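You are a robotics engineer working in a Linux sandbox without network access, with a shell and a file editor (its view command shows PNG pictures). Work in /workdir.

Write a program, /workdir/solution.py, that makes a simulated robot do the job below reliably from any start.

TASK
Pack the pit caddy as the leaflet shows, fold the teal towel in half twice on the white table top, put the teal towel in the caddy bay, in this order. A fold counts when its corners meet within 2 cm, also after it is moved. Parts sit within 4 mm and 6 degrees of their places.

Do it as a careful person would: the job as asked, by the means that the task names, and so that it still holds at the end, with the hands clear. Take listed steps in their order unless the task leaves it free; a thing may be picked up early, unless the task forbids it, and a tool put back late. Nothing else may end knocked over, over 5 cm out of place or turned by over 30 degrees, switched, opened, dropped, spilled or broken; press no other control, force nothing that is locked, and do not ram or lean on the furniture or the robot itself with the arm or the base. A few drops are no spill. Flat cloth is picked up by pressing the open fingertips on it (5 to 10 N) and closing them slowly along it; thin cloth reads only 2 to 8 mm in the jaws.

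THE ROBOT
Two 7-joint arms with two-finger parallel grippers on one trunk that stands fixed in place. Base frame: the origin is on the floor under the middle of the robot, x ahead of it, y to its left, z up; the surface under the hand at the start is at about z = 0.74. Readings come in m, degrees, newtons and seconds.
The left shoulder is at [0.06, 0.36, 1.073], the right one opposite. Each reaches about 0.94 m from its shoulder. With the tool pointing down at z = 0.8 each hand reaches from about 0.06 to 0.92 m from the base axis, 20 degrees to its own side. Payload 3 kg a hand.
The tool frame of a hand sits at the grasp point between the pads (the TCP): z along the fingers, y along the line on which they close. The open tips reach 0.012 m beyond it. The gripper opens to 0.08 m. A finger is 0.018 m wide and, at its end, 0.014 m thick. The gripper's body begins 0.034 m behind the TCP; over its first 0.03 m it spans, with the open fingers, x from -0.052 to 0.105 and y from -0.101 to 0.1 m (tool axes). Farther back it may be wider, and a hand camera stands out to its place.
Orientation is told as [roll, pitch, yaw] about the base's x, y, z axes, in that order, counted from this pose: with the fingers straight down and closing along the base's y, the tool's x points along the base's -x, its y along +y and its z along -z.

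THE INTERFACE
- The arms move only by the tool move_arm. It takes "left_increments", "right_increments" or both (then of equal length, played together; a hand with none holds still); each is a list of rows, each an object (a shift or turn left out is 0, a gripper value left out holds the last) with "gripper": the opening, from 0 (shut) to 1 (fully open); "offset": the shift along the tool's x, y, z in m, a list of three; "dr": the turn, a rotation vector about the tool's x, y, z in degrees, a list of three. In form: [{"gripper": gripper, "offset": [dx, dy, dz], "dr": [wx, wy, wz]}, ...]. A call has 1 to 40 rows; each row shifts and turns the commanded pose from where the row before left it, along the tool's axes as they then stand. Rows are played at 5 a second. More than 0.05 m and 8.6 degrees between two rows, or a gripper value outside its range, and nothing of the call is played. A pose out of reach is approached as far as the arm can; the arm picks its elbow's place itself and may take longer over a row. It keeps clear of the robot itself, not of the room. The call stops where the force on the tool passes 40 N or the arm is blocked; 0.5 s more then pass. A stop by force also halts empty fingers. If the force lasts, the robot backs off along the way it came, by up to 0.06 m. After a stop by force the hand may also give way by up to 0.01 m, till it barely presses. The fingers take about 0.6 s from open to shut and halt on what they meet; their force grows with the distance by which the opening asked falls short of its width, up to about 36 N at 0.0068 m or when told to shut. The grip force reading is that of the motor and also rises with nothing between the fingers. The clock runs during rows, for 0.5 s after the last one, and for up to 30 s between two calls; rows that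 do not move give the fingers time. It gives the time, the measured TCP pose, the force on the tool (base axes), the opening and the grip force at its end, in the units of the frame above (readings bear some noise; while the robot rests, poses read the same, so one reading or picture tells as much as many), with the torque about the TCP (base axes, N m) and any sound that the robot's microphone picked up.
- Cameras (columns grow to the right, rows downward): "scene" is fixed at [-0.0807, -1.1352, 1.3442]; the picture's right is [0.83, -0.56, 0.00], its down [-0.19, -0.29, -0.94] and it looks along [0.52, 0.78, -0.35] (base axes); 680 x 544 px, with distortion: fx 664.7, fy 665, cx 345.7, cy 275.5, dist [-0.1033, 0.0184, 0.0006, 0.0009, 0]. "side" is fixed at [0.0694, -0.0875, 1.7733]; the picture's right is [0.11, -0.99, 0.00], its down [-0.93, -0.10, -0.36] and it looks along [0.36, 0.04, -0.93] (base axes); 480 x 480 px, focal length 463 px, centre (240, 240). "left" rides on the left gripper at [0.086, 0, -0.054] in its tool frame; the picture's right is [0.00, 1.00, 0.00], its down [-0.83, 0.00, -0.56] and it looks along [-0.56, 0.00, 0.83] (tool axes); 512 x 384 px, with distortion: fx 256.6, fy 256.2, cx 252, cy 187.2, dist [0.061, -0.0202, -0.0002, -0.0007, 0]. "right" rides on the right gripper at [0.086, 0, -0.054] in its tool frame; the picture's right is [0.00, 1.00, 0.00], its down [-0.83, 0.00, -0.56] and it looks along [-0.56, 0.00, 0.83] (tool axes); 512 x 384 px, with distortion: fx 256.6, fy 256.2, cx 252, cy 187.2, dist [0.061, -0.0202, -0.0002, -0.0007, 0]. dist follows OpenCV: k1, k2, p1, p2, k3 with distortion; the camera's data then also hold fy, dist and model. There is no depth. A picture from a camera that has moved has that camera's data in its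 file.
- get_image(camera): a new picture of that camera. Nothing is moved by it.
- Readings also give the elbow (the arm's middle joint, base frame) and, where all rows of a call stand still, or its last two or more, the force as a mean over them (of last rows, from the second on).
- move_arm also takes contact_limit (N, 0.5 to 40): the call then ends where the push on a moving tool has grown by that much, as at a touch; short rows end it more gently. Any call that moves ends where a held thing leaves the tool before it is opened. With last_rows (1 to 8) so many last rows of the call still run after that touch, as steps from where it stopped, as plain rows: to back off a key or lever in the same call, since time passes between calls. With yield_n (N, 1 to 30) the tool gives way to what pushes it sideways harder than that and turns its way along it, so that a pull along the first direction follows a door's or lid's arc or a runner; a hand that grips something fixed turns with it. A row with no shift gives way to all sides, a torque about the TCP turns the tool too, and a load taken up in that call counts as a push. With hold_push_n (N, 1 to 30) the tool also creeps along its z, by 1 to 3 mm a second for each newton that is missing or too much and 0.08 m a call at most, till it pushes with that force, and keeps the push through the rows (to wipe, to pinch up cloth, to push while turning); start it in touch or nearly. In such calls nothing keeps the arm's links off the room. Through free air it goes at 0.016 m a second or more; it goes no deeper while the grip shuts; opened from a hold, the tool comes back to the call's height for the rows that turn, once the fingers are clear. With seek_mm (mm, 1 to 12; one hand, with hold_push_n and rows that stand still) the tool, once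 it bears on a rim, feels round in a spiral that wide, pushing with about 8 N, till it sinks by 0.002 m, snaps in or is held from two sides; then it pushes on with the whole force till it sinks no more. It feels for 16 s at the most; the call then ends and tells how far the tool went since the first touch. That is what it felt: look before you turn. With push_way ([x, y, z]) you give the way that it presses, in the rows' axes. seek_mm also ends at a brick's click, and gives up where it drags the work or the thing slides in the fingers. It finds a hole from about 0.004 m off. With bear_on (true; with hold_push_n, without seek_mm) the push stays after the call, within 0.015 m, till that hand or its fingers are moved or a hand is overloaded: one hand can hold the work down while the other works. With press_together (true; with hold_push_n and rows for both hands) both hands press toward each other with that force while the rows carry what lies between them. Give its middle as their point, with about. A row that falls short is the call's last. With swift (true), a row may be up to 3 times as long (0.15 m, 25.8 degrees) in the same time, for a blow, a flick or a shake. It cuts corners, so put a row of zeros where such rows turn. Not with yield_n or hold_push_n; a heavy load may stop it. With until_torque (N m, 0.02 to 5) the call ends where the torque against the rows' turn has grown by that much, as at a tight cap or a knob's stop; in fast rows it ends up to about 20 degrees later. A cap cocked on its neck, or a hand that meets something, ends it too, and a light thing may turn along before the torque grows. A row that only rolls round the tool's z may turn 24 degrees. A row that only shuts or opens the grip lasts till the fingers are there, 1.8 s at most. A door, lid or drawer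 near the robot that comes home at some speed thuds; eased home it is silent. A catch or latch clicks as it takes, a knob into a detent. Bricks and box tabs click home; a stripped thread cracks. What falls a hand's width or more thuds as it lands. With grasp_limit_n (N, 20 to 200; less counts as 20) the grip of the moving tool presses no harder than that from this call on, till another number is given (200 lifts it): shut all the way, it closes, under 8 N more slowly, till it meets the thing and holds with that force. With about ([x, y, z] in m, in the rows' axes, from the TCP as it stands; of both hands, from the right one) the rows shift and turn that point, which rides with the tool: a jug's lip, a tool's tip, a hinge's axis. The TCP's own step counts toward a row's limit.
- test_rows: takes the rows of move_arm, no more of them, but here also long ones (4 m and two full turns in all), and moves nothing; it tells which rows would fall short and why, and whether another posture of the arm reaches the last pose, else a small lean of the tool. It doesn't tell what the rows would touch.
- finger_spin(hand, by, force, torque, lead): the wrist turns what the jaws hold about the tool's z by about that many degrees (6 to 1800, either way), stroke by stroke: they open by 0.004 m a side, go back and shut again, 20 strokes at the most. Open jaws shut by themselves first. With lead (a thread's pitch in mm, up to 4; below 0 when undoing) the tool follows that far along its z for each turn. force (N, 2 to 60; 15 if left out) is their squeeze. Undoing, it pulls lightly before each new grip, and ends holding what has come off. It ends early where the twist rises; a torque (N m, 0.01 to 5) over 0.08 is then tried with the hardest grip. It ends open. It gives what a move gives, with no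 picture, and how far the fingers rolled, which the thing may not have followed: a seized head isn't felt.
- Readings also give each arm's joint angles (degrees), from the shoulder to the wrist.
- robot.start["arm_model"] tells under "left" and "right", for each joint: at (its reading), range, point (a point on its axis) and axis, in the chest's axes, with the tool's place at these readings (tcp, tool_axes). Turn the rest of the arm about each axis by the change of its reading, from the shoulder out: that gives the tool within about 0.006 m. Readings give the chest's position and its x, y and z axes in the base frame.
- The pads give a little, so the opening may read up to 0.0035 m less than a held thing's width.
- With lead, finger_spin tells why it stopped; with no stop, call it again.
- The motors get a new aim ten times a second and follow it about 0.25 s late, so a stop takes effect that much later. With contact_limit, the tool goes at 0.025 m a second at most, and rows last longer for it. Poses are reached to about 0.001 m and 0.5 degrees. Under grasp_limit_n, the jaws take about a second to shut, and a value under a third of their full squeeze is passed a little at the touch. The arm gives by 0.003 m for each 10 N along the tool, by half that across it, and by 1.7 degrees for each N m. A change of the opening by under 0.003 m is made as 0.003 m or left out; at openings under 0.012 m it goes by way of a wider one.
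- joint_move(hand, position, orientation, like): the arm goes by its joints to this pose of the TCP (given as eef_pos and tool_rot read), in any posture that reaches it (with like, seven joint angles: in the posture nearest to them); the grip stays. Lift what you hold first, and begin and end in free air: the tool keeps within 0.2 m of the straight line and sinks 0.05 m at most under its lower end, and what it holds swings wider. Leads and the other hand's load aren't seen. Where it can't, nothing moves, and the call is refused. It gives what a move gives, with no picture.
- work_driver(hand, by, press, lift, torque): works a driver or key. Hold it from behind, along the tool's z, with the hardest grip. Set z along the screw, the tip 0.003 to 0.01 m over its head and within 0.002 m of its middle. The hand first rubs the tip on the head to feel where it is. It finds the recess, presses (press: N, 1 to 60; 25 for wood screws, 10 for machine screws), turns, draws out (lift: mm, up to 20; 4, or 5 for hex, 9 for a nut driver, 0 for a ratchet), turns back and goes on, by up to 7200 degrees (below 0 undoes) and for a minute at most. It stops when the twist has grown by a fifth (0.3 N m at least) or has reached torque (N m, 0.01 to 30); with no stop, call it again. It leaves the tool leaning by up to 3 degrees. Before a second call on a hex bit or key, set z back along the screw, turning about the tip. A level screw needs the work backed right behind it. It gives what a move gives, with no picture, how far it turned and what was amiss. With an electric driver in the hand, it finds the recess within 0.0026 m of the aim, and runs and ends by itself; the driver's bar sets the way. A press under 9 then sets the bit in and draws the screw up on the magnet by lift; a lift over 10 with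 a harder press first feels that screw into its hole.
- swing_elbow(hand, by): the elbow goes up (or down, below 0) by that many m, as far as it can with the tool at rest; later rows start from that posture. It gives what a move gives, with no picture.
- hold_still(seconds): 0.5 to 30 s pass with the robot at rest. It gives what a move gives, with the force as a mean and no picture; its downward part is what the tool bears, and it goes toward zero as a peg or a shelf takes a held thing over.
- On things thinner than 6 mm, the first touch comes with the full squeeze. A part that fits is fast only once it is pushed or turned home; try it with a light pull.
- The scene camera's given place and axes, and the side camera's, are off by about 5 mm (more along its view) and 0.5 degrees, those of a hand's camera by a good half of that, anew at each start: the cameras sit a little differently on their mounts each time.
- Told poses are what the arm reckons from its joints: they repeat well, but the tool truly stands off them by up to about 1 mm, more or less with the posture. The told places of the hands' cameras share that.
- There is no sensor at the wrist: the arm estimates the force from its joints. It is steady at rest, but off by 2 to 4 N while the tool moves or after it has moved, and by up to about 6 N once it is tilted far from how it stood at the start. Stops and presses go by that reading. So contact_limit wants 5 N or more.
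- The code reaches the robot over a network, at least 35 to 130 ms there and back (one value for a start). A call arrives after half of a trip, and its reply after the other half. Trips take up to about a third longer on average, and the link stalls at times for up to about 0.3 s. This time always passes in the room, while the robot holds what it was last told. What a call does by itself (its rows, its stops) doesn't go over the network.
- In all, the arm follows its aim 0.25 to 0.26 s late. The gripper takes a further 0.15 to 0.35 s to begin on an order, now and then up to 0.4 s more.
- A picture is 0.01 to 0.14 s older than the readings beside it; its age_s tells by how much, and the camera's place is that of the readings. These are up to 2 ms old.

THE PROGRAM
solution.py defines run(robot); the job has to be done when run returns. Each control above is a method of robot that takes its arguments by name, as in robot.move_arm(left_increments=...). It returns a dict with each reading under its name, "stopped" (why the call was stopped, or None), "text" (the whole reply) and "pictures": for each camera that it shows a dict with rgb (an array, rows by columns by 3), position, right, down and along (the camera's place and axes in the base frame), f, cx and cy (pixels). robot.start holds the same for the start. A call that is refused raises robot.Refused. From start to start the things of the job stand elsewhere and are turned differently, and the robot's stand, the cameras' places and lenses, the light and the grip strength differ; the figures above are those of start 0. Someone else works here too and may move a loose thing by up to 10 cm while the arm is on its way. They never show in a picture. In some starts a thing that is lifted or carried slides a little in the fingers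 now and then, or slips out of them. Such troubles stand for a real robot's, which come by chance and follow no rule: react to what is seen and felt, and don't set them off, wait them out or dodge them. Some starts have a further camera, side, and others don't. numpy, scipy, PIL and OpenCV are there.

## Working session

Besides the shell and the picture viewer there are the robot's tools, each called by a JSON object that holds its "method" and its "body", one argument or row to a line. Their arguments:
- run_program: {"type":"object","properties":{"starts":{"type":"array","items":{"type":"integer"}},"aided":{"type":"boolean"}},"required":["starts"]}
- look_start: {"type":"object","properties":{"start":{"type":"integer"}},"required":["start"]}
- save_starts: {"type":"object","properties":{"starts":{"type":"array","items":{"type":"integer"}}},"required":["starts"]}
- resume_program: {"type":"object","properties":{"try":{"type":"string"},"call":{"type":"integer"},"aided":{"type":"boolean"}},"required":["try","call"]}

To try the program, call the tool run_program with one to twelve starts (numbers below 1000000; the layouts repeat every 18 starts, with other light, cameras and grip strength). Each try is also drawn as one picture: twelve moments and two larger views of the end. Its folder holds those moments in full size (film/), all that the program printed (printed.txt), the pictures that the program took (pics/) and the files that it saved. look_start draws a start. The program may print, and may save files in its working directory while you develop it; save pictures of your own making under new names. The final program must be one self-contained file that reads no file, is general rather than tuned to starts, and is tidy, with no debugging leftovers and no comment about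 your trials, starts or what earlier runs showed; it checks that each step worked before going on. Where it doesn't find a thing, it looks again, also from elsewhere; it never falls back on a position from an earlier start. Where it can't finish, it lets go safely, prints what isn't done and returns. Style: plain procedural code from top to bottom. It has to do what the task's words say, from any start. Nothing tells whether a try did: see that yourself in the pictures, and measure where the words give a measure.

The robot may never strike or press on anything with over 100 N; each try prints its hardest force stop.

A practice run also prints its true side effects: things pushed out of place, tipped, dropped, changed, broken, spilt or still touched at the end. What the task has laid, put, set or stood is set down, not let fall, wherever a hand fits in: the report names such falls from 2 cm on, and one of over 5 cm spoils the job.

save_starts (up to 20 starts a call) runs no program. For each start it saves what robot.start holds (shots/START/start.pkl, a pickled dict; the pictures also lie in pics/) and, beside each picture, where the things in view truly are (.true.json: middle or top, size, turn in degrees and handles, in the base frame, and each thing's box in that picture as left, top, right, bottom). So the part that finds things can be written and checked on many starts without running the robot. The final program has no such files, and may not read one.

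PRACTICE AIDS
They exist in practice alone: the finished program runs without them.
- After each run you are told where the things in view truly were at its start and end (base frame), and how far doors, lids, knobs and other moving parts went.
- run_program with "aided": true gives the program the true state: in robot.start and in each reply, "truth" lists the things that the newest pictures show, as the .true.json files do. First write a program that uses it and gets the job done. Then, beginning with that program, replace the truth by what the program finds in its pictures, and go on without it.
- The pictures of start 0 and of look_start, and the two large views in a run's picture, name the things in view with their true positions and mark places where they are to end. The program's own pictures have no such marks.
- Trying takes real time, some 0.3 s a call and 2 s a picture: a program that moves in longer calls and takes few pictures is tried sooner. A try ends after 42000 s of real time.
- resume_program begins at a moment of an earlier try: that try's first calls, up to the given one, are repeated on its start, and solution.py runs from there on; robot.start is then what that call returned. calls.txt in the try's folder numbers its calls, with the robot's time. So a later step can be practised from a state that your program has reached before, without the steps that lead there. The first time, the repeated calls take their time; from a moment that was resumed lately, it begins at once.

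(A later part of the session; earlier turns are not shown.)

```bash
cd /workdir/w; cat dev.py
```

```text
# ---------------- DEV instrumentation (not part of the final program)
import pickle as _pk, time as _tm, traceback as _tb, sys as _sys
np.set_printoptions(suppress=True, precision=4, linewidth=250)
_D = {"n": 0, "depth": 0, "looks": 0}
def _fmt(x):
    if isinstance(x, dict):
        if "foot" in x: return "<%s %s %s z%s y%.0f%s>" % (x["colour"], x["kind"], (x["foot"]*1000).round(1), np.degrees(x["axes"][:2,2]).round(1), heading(x["axes"][:,0]), " s%.2f" % x["score"] if "score" in x else "")
        if "raw" in x: return "view%s" % x.get("id", "")
        if "spot" in x: return "seat(%s %s %.3f)" % (x["colour"], x["kind"], x["rest"])
        return "{" + ",".join("%s:%s" % (k, _fmt(v)) for k, v in x.items()) + "}"
    if isinstance(x, np.ndarray): return str(x.round(4)) if x.size < 13 else "arr%s" % (x.shape,)
    if isinstance(x, (list, tuple)): return "[" + ", ".join(map(_fmt, x[:12])) + "]"
    if isinstance(x, (float, np.floating)): return "%.4g" % x
    if hasattr(x, "move_arm"): return ""
    return str(x)
def log(*a):
    with open("log.txt", "a") as f: f.write("%4d %6.1f %s%s\n" % (_D["n"], state.get("reply", {}).get("t", 0), " " * _D["depth"], " ".join(map(_fmt, a))))
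def _wrap(name, args=True, pre=False, extra=None):
    f = globals().get(name)
    if f is None: return
    def g(*a, **k):
        if pre: log(">", name, *(a if args else ()))
        _D["depth"] += 1; t = _tm.process_time()
        try: r = f(*a, **k)
        finally: _D["depth"] -= 1
        log(name, *(a if args and not pre else ()), "->", r, *(extra() if extra else ()), "cpu%.1f" % (_tm.process_time() - t) if _tm.process_time() - t > 1 else "")
        return r
    globals()[name] = g
_look = look
def look(robot, hand):
    v = _look(robot, hand); _D["looks"] += 1; v["id"] = "%d%s" % (_D["n"], hand[0])
    p = _D["pic"]
    with open("looks%s.pkl" % (_D["looks"] // 100 or ""), "ab") as f:
        _pk.dump(dict(n=_D["n"], hand=hand, by=_sys._getframe(1).f_code.co_name, pic={k: x for k, x in p.items() if k != "rgb"}, png=cv2.imencode(".png", p["rgb"])[1], pose=v["pose"], width=state["width"][hand], mount=state["mount"].get(hand), truth=_D.get("truth"),
                      state={k: x for k, x in state.items() if k not in ("views", "reply", "heaps")}), f)
    return v
class _Robot:
    def __init__(s, r): s.r = r; s.start = r.start; s.Refused = r.Refused
    def __getattr__(s, name):
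        f = getattr(s.r, name)
        def g(**k):
            _D["n"] += 1
            try: r = f(**k)
            except s.Refused as e: log("REFUSED", name, str(e)[:200]); raise
            if "truth" in r: _D["truth"] = r["truth"]
            if name == "get_image": _D["pic"] = r["pictures"][k["camera"]]
            elif name in ("swing_elbow", "joint_move"): log("SWING" if name[0] == "s" else "UNWIND", _sys._getframe(1).f_code.co_name, k["hand"], state["reply"][k["hand"] + "_elbow"], r[k["hand"] + "_elbow"], np.round(state["reply"][k["hand"] + "_joint angles"]), np.round(r[k["hand"] + "_joint angles"]))
            elif name == "test_rows":
                if "fall short" in r["text"]: log("short:", r["text"][:130].replace("\n", " "))
            else:
                snd = [l for l in r["text"].splitlines() if "sound" in l.lower() or "heard" in l.lower()]
                extra = [l for l in r["text"].splitlines() if "out of reach" in l or (l.split(":")[0] not in r and not l.startswith(("chest", "left_", "right_", "t:")))]
                if "blocked" in str(r.get("stopped")): log("BLOCK", r["left_elbow"], r["right_elbow"], np.round(r["left_joint angles"]), np.round(r["right_joint angles"]))
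                if extra and not r.get("stopped"): log("TEXT", " | ".join(extra)[:400])
                if r.get("stopped") or snd or "contact_limit" in k or "hold_push_n" in k:
                    log("STOP" if r.get("stopped") else "move", str(r.get("stopped")).replace("the force on the tool changed by as much as was asked","touch")[:330], snd, *[(h[0], np.array(r[h + "_eef_pos"]), np.array(r[h + "_force"]), r[h + "_gripper_width"], *((np.array(r[h + "_torque"]), np.array(r[h + "_tool_rot"])) if "hold_push_n" in k else ())) for h in HANDS if h + "_increments" in k])
            return r
        return g
for _n in ("find_caddy", "find_leaflet", "find_mount", "nothing_moved", "in_reach"): _wrap(_n, args=False)
for _n in ("refit_caddy",): _wrap(_n)
for _n in ("check_grip", "set_jaws"): _wrap(_n)
_wrap("plan_transfer", args=False)
for _n in ("fill_seat", "pick_up", "insert", "shift", "set_down"): _wrap(_n, pre=True)
_wrap("survey", extra=lambda: (len(state["views"]), state["parts"]))
_pl = part_likeness
def part_likeness(views, part, *a, **k):
    r = _pl(views, part, *a, **k)
    if _sys._getframe(1).f_code.co_name in ("pick_up", "fill_seat") or (_sys._getframe(1).f_code.co_name == "nothing_moved" and r < 0.5): log("likeness", views, part, r)
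    return r
_run = run
def run(robot):
    try: _run(_Robot(robot))
    except Exception: log(_tb.format_exc()); print(_tb.format_exc()[-600:])
    log("END", [s["filled"] for s in state["seats"]]); _pk.dump({k: x for k, x in state.items() if k not in ("views", "reply")}, open("state.pkl", "wb"))
    print("calls", _D["n"], "looks", _D["looks"], "filled", sum(s["filled"] for s in state["seats"]))
for _n in ("plan_lift", "free_hems"): _wrap(_n, args=False)
_wrap("reach_lay", args=False, extra=lambda: (state["way"], state["aim"]["left"].round(2), state["aim"]["right"].round(2)))
_wrap("nip", extra=lambda: (state["width"],))
for _n in ("pull_taut", "edge_near"): _wrap(_n)
for _n in ("fold_along", "fold_across", "take_ridge", "draw_packet", "give_up"): _wrap(_n, pre=True)
_wrap("lift_towel", args=False, pre=True); _wrap("lay_flat", pre=True)
_lo = loop_of
def loop_of(o, *a):
    r = _lo(o, *a); c, st = rectangle_of(o); log("RECT", (length(np.roll(c, -1, 0) - c) * 1000).round(), round(st * 1000, 1), "->", r); return r

_wrap("take_corner", args=False)
def plane_img(v, lo, hi, res=.001):
    P = np.stack(np.broadcast_arrays(np.arange(hi[0], lo[0], -res)[:, None], np.arange(hi[1], lo[1], -res)[None], .742), -1)
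    uv = project(v, P).astype(np.float32)
    return np.uint8(255 * np.clip(cv2.remap(v["rgb"], uv[..., 0], uv[..., 1], cv2.INTER_CUBIC)[:, :, ::-1] * .7, 0, 1) ** .7).copy()
def save_img(tag, im):
    _D["snaps"] = _D.get("snaps", 0) + 1; cv2.imwrite("s%02d_%s.png" % (_D["snaps"], tag), im)
def truth_corners():
    t = [t for t in (_D.get("truth") or []) if "towel" in t["name"]]
    return np.array(t[0]["own_corners"]) if t else None
def draw_outline(views, o, tag="see"):
    mid = (o.min(0) + o.max(0)) / 2; lo, hi, res = mid - .26, mid + .26, .0012
    im = plane_img(min(views, key=lambda v: length(v["at"][:2] - mid)), lo, hi, res)
    px = lambda p: (int((hi[1] - p[1]) / res), int((hi[0] - p[0]) / res))
    for p in o[::2]: cv2.circle(im, px(p), 0, (0, 255, 255), -1)
    for c in corners_of(o, views)[:7]:
        cv2.line(im, px(c["tip"]), px(c["tip"] + .03 * c["inward"]), (0, 0, 255), 1); cv2.putText(im, "%.2f%s" % (c["score"], "f" * int(c["flat"])), px(c["tip"] - .02 * c["inward"] + [0, .015]), 0, .45, (0, 0, 200), 1)
    tc = truth_corners()
    if tc is not None:
        for k, p in enumerate(tc): cv2.circle(im, px(p), 3, (255, 0, 255), 1); cv2.putText(im, str(k), px(p + [0, -.005, 0]), 0, .4, (255, 0, 255), 1)
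        log("TRUE", tc.ravel(), np.array([length(tc[i] - tc[j]) for i, j in ((0, 1), (1, 2), (2, 3), (3, 0), (0, 2), (1, 3))]).round(3))
    cv2.putText(im, "n%d mid %.2f %.2f area %.4f" % (_D["n"], *mid, area_of(o)), (4, im.shape[0] - 6), 0, .45, (255, 0, 0), 1)
    save_img(tag, im)
_to = towel_outline
def towel_outline(views, *a, **k):
    o = _to(views, *a, **k)
    if o is not None and _sys._getframe(1).f_code.co_name in ("see_towel", "see_packet"): draw_outline(views, o)
    return o

_pl2 = plan_lift
def plan_lift(robot, o, cs):
    picks, poses = _pl2(robot, o, cs)
    name = "s%02d_see.png" % _D["snaps"]; im = cv2.imread(name); hi = centre_of(o) + .26
    px = lambda p: (int((hi[1] - p[1]) / .0012), int((hi[0] - p[0]) / .0012))
    for p in poses.values():
        for s in (-1, 1): cv2.circle(im, px(p[:2] + s * .032 * direction(p[5] + 90)), 5, (255, 255, 255), 2)
    cv2.imwrite(name, im); return picks, poses

def scene_snap(robot, tag):
    im = robot.get_image(camera="scene")["pictures"]["scene"]["rgb"][:, :, ::-1]
    cv2.imwrite("h%02d_%s.jpg" % (_D.get("snaps", 0), tag), im)
_ho = hang_out
def hang_out(robot, hands):
    r = _ho(robot, hands); log("HANG", r, state["width"])
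    if _D.get("shake_snaps"): scene_snap(robot, "b")
    return r
_wrap("fold_down", args=False, pre=True); _wrap("corner_near")

_wrap("pinch_loop", args=False); _wrap("flat_hem"); _wrap("pat_tip", pre=True); _wrap("look_at_tip")
```

```bash
cd /workdir/w && python3 t86.py | cut -c1-200
```

```text
101_62 l loop 0.60 -0.03 out    0 strip  7 19 nips 1 retry 0 w 3.3 4.6 way 120 L 0.60 -0.06 y-150 R 0.49 -0.12 | t21 t19 False
101_68 l loop 0.63 -0.01 out   -0 strip 39 40 nips 1 retry 0 w 3.4 4.3 way  90 L 0.53 -0.10 y-180 R 0.41 -0.10 | t55 t59 t60 False
105_122 l loop 0.68  0.01 out   10 strip  3  9 nips 1 retry 0 w 3.2 4.5 way  90 L 0.53 -0.10 y-180 R 0.41 -0.10 | t27 t21 b14 True
103_86 l loop 0.65  0.02 out   -0 strip  5  6 nips 1 retry 0 w 4.2 4.7 way  90 L 0.53 -0.10 y-180 R 0.41 -0.10 | t15 t15 b10 True
102_75 l loop 0.67  0.07 out   10 strip  7 12 nips 1 retry 0 w 3.2 4.2 way 110 L 0.59 -0.05 y-160 R 0.48 -0.09 | t22 t13 b14 True
101_66 l loop 0.55 -0.18 out   60 strip  4  8 nips 1 retry 0 w 4.9 4.6 way  90 L 0.29 -0.30 y  -0 R 0.41 -0.30 | t17 t16 b13 b14 True
102_72 l loop 0.60 -0.15 out   60 strip  5 15 nips 1 retry 0 w 5.1 5.1 way 100 L 0.44 -0.35 y  10 R 0.56 -0.33 | t19 t18 p18 b10 True
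105_120 l loop 0.56 -0.13 out   61 strip  9 44 nips 1 retry 2 w 2.1 80.1  | GIVEUP 
101_65 l loop 0.57 -0.13 out   60 strip  2 12 nips 1 retry 0 w 3.0 4.2 way  80 L 0.31 -0.28 y -10 R 0.43 -0.30 | t19 t22 False
101_67 l loop 0.58 -0.13 out   60 strip 20 24 nips 1 retry 0 w 3.5 4.8 way  80 L 0.32 -0.28 y -10 R 0.43 -0.30 | t37 t35 b63 t24 False
101_69 l loop 0.57 -0.12 out   60 strip  9  9 nips 1 retry 0 w 3.0 4.3 way  80 L 0.31 -0.28 y -10 R 0.43 -0.30 | t21 False
104_95 l loop 0.60 -0.12 out   62 strip  8  9 nips 1 retry 0 w 5.6 5.5 way  90 L 0.34 -0.35 y   0 R 0.46 -0.35 | t22 t21 b17 True
104_95 l loop 0.60 -0.12 out   62 strip 20 34 nips 2 retry 2 w 2.7 80.0  | GIVEUP 
104_95 l loop 0.60 -0.12 out   60 strip  6 44 nips 1 retry 2 w 2.6 80.0  | GIVEUP 
102_74 l loop 0.55 -0.12 out   60 strip  4  5 nips 1 retry 0 w 4.2 4.4  | GIVEUP 
104_90 l loop 0.60 -0.12 out   60 strip  6  7 nips 1 retry 0 w 3.2 5.0 way  90 L 0.34 -0.35 y   0 R 0.46 -0.35 | t20 t15 b8 True
104_89 l loop 0.61 -0.12 out   60 strip  5  8 nips 1 retry 0 w 4.0 4.4 way  91 L 0.35 -0.35 y   1 R 0.47 -0.35 | t17 t15 b15 True
102_71 l loop 0.60 -0.12 out   61 strip  9 10 nips 1 retry 0 w 4.0 4.7 way  90 L 0.35 -0.35 y  -0 R 0.46 -0.35 | t26 False
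103_85 l loop 0.62 -0.12 out   60 strip  5 52 nips 2 retry 0 w 3.1 12.0 way  81 L 0.32 -0.28 y  -9 R 0.43 -0.30 | t188 False
105_120 l loop 0.55 -0.12 out   60 strip  6 13 nips 1 retry 0 w 3.3 4.2  | GIVEUP 
105_110 l loop 0.56 -0.12 out   59 strip  5  7 nips 2 retry 0 w 3.5 3.8  | GIVEUP 
104_91 l loop 0.60 -0.12 out   61 strip  3 21 nips 1 retry 0 w 3.4 4.0 way  90 L 0.34 -0.35 y   0 R 0.46 -0.35 | t25 t23 b22 True
105_110 l loop 0.55 -0.11 out   60 strip  6 13 nips 3 retry 0 w 6.2 5.4  | GIVEUP 
101_64 l loop 0.60 -0.10 out   60 strip  5 14 nips 1 retry 0 w 0.0 44.9  | GIVEUP 
103_84 l loop 0.55 -0.08 out   60 strip 10 35 nips 1 retry 0 w 3.3 4.4 way  90 L 0.29 -0.30 y   0 R 0.41 -0.30 | t36 t35 False
103_85 l loop 0.60 -0.08 out   60 strip  6  8 nips 1 retry 0 w 2.9 3.6  | GIVEUP 
104_99 l loop 0.55 -0.07 out   60 strip 11 23 nips 1 retry 0 w 3.2 5.3 way  90 L 0.29 -0.24 y  -0 R 0.41 -0.24 | t32 t28 False
104_87 l loop 0.58 -0.07 out   63 strip 12 50 nips 1 retry 0 w 3.2 4.4 way  80 L 0.32 -0.28 y -10 R 0.43 -0.30 | t53 t52 False
104_99 l loop 0.55 -0.07 out   61 strip  8 10 nips 1 retry 0 w 3.0 5.1  | GIVEUP 
105_117 l loop 0.55 -0.07 out   60 strip  5  9 nips 1 retry 0 w 4.1 4.8 way  90 L 0.29 -0.24 y  -0 R 0.41 -0.24 | t17 t16 b13 True
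104_87 l loop 0.60 -0.07 out   61 strip  2 13 nips 2 retry 0 w 3.6 4.4 way  80 L 0.32 -0.28 y -10 R 0.43 -0.30 | t26 t22 False
103_81 l loop 0.55 -0.07 out   60 strip  2  5 nips 1 retry 0 w 3.9 5.0 way  90 L 0.30 -0.24 y   0 R 0.42 -0.24 | t16 t9 b7 True
103_84 l loop 0.55 -0.07 out   59 strip  7 15 nips 1 retry 0 w 4.1 4.4 way  90 L 0.29 -0.31 y   0 R 0.41 -0.30 | t39 t37 b13 True
101_63 l loop 0.55 -0.07 out   60 strip  3 37 nips 1 retry 0 w 4.9 13.8  | GIVEUP 
105_116 l loop 0.55  0.03 out   60 strip  5  7 nips 1 retry 0 w 4.3 5.0 way  90 L 0.29 -0.22 y  -0 R 0.41 -0.22 | t19 t16 t16 t16 t17 False
105_116 l loop 0.54  0.03 out   61 strip 11 11 nips 1 retry 0 w 3.1 4.8 way  90 L 0.31 -0.20 y  -0 R 0.43 -0.20 | t26 t22 t21 t21 False
104_93 l loop 0.44  0.05 out  160 strip  8 10 nips 1 retry 0 w 4.0 4.7 way 110 L 0.59 -0.05 y-160 R 0.48 -0.09 | t17 False
105_111 l loop 0.41  0.11 out  179 strip  6 10 nips 1 retry 0 w 4.5 5.0 way 110 L 0.59 -0.05 y-160 R 0.47 -0.09 | t17 t16 b12 True
105_110 r loop 0.40 -0.16 out -170 strip  7 11 nips 1 retry 0 w 4.6 45.1  | GIVEUP 
103_85 r loop 0.41 -0.11 out -172 strip  6 14 nips 1 retry 0 w 3.6 4.8 way  80 L 0.31 -0.28 y -10 R 0.43 -0.30 | t22 t22 b21 True
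103_85 r loop 0.41 -0.11 out -170 strip 10 23 nips 1 retry 0 w 4.3 45.1  | GIVEUP 
104_83 r loop 0.44 -0.10 out -170 strip 10 11 nips 1 retry 0 w 4.3 4.7 way  80 L 0.32 -0.28 y -10 R 0.43 -0.30 | t25 t24 b12 True
104_91 r loop 0.44 -0.26 out -150 strip 12 15 nips 2 retry 0 w 3.2 4.0 way  80 L 0.31 -0.38 y -10 R 0.43 -0.40 | t29 t25 False
105_113 r loop 0.44 -0.26 out -150 strip  7  9 nips 2 retry 1 w 3.5 3.5 way  80 L 0.31 -0.38 y -10 R 0.43 -0.40 | t95 False
105_109 r loop 0.41 -0.24 out -161 strip 10 17 nips 1 retry 1 w 5.2 4.0 way  90 L 0.34 -0.37 y  -0 R 0.46 -0.37 | t88 False
105_109 r loop 0.42 -0.24 out -160 strip  3  6 nips 1 retry 0 w 3.4 4.6 way 100 L 0.44 -0.35 y  10 R 0.56 -0.33 | t28 False
104_92 r loop 0.41 -0.21 out -160 strip  8 10 nips 1 retry 0 w 2.9 3.8 way  80 L 0.27 -0.29 y -10 R 0.39 -0.31 | t19 t18 b9 True
101_65 r loop 0.46 -0.16 out -150 strip  5  8 nips 1 retry 0 w 2.6 4.7 way  80 L 0.31 -0.28 y -10 R 0.43 -0.30 | t18 t17 False
101_63 r loop 0.46 -0.16 out -151 strip 10 21 nips 1 retry 0 w 3.8 4.9 way  90 L 0.29 -0.24 y  -0 R 0.41 -0.24 | t19 t14 b12 b13 True
101_64 r loop 0.46 -0.15 out -150 strip  7 77 nips 1 retry 0 w 0.0 44.9  | GIVEUP 
103_82 r loop 0.44 -0.11 out -160 strip  9 50 nips 3 retry 2 w 3.3 79.9  | GIVEUP 
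104_99 r loop 0.44 -0.11 out -159 strip  9 27 nips 3 retry 0 w 3.9 4.3 way  90 L 0.30 -0.24 y   0 R 0.41 -0.24 | t12 t13 b19 False
104_88 r loop 0.46 -0.05 out -158 strip 19 55 nips 1 retry 0 w 4.8 7.5 way  90 L 0.40 -0.21 y   0 R 0.51 -0.21 | t58 False
105_124 r loop 0.46 -0.05 out -160 strip  9 11 nips 1 retry 0 w 4.1 4.6 way  90 L 0.39 -0.21 y  -0 R 0.51 -0.21 | t22 t20 t21 t23 False
105_124 r loop 0.47 -0.05 out -160 strip  5  9 nips 1 retry 0 w 4.6 4.6 way  90 L 0.39 -0.21 y   0 R 0.51 -0.21 | t21 t17 t18 t18 t18 t18 t18 t18 t18 t18 t18 False
104_88 r loop 0.46 -0.04 out -159 strip 13 19 nips 1 retry 0 w 4.4 4.8 way  90 L 0.39 -0.21 y   0 R 0.51 -0.21 | t50 False
101_68 r loop 0.49 -0.03 out -149 strip 40 44 nips 1 retry 2 w 0.0 80.0  | GIVEUP 
102_78 r loop 0.44 -0.03 out -162 strip 15 31 nips 1 retry 0 w 4.4 4.8 way 110 L 0.56 -0.09 y-160 R 0.44 -0.13 | t23 t24 p21 b22 p22 False
103_80 r loop 0.44 -0.03 out -160 strip  6 12 nips 1 retry 0 w 3.1 4.3 way 111 L 0.56 -0.09 y-160 R 0.45 -0.14 | t19 t19 b13 True
105_114 r loop 0.43 -0.03 out -161 strip  4 15 nips 1 retry 0 w 4.0 8.2 way 110 L 0.56 -0.09 y-160 R 0.44 -0.14 | t18 t12 b11 True
104_102 r loop 0.49 -0.33 out -120 strip  7  8 nips 1 retry 0 w 3.6 4.9 way  80 L 0.26 -0.33 y -10 R 0.38 -0.35 | t13 t10 b8 True
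101_65 r loop 0.60 -0.14 out   10 strip  9 17 nips 1 retry 0 w 2.3 3.2 way  90 L 0.41 -0.34 y  -0 R 0.53 -0.34 | t63 False
101_64 r loop 0.62 -0.11 out   -1 strip  2 13 nips 1 retry 0 w 0.0 44.9  | GIVEUP 
103_70 r loop 0.67 -0.08 out  -10 strip  5  7 nips 1 retry 0 w 3.9 5.1 way  90 L 0.40 -0.21 y   0 R 0.51 -0.21 | t10 t12 False
104_88 r loop 0.67 -0.06 out  -10 strip 29 30 nips 1 retry 0 w 3.4 3.4 way  90 L 0.39 -0.21 y   0 R 0.51 -0.21 | t30 False
101_68 r loop 0.65 -0.03 out   -1 strip 12 20 nips 1 retry 2 w 3.1 79.4  | GIVEUP 
102_76 r loop 0.61 -0.21 out   20 strip 12 27 nips 1 retry 0 w 3.4 4.7  | GIVEUP 
102_71 r loop 0.60 -0.21 out   20 strip  4 14 nips 1 retry 0 w 4.0 4.7  | GIVEUP 
```

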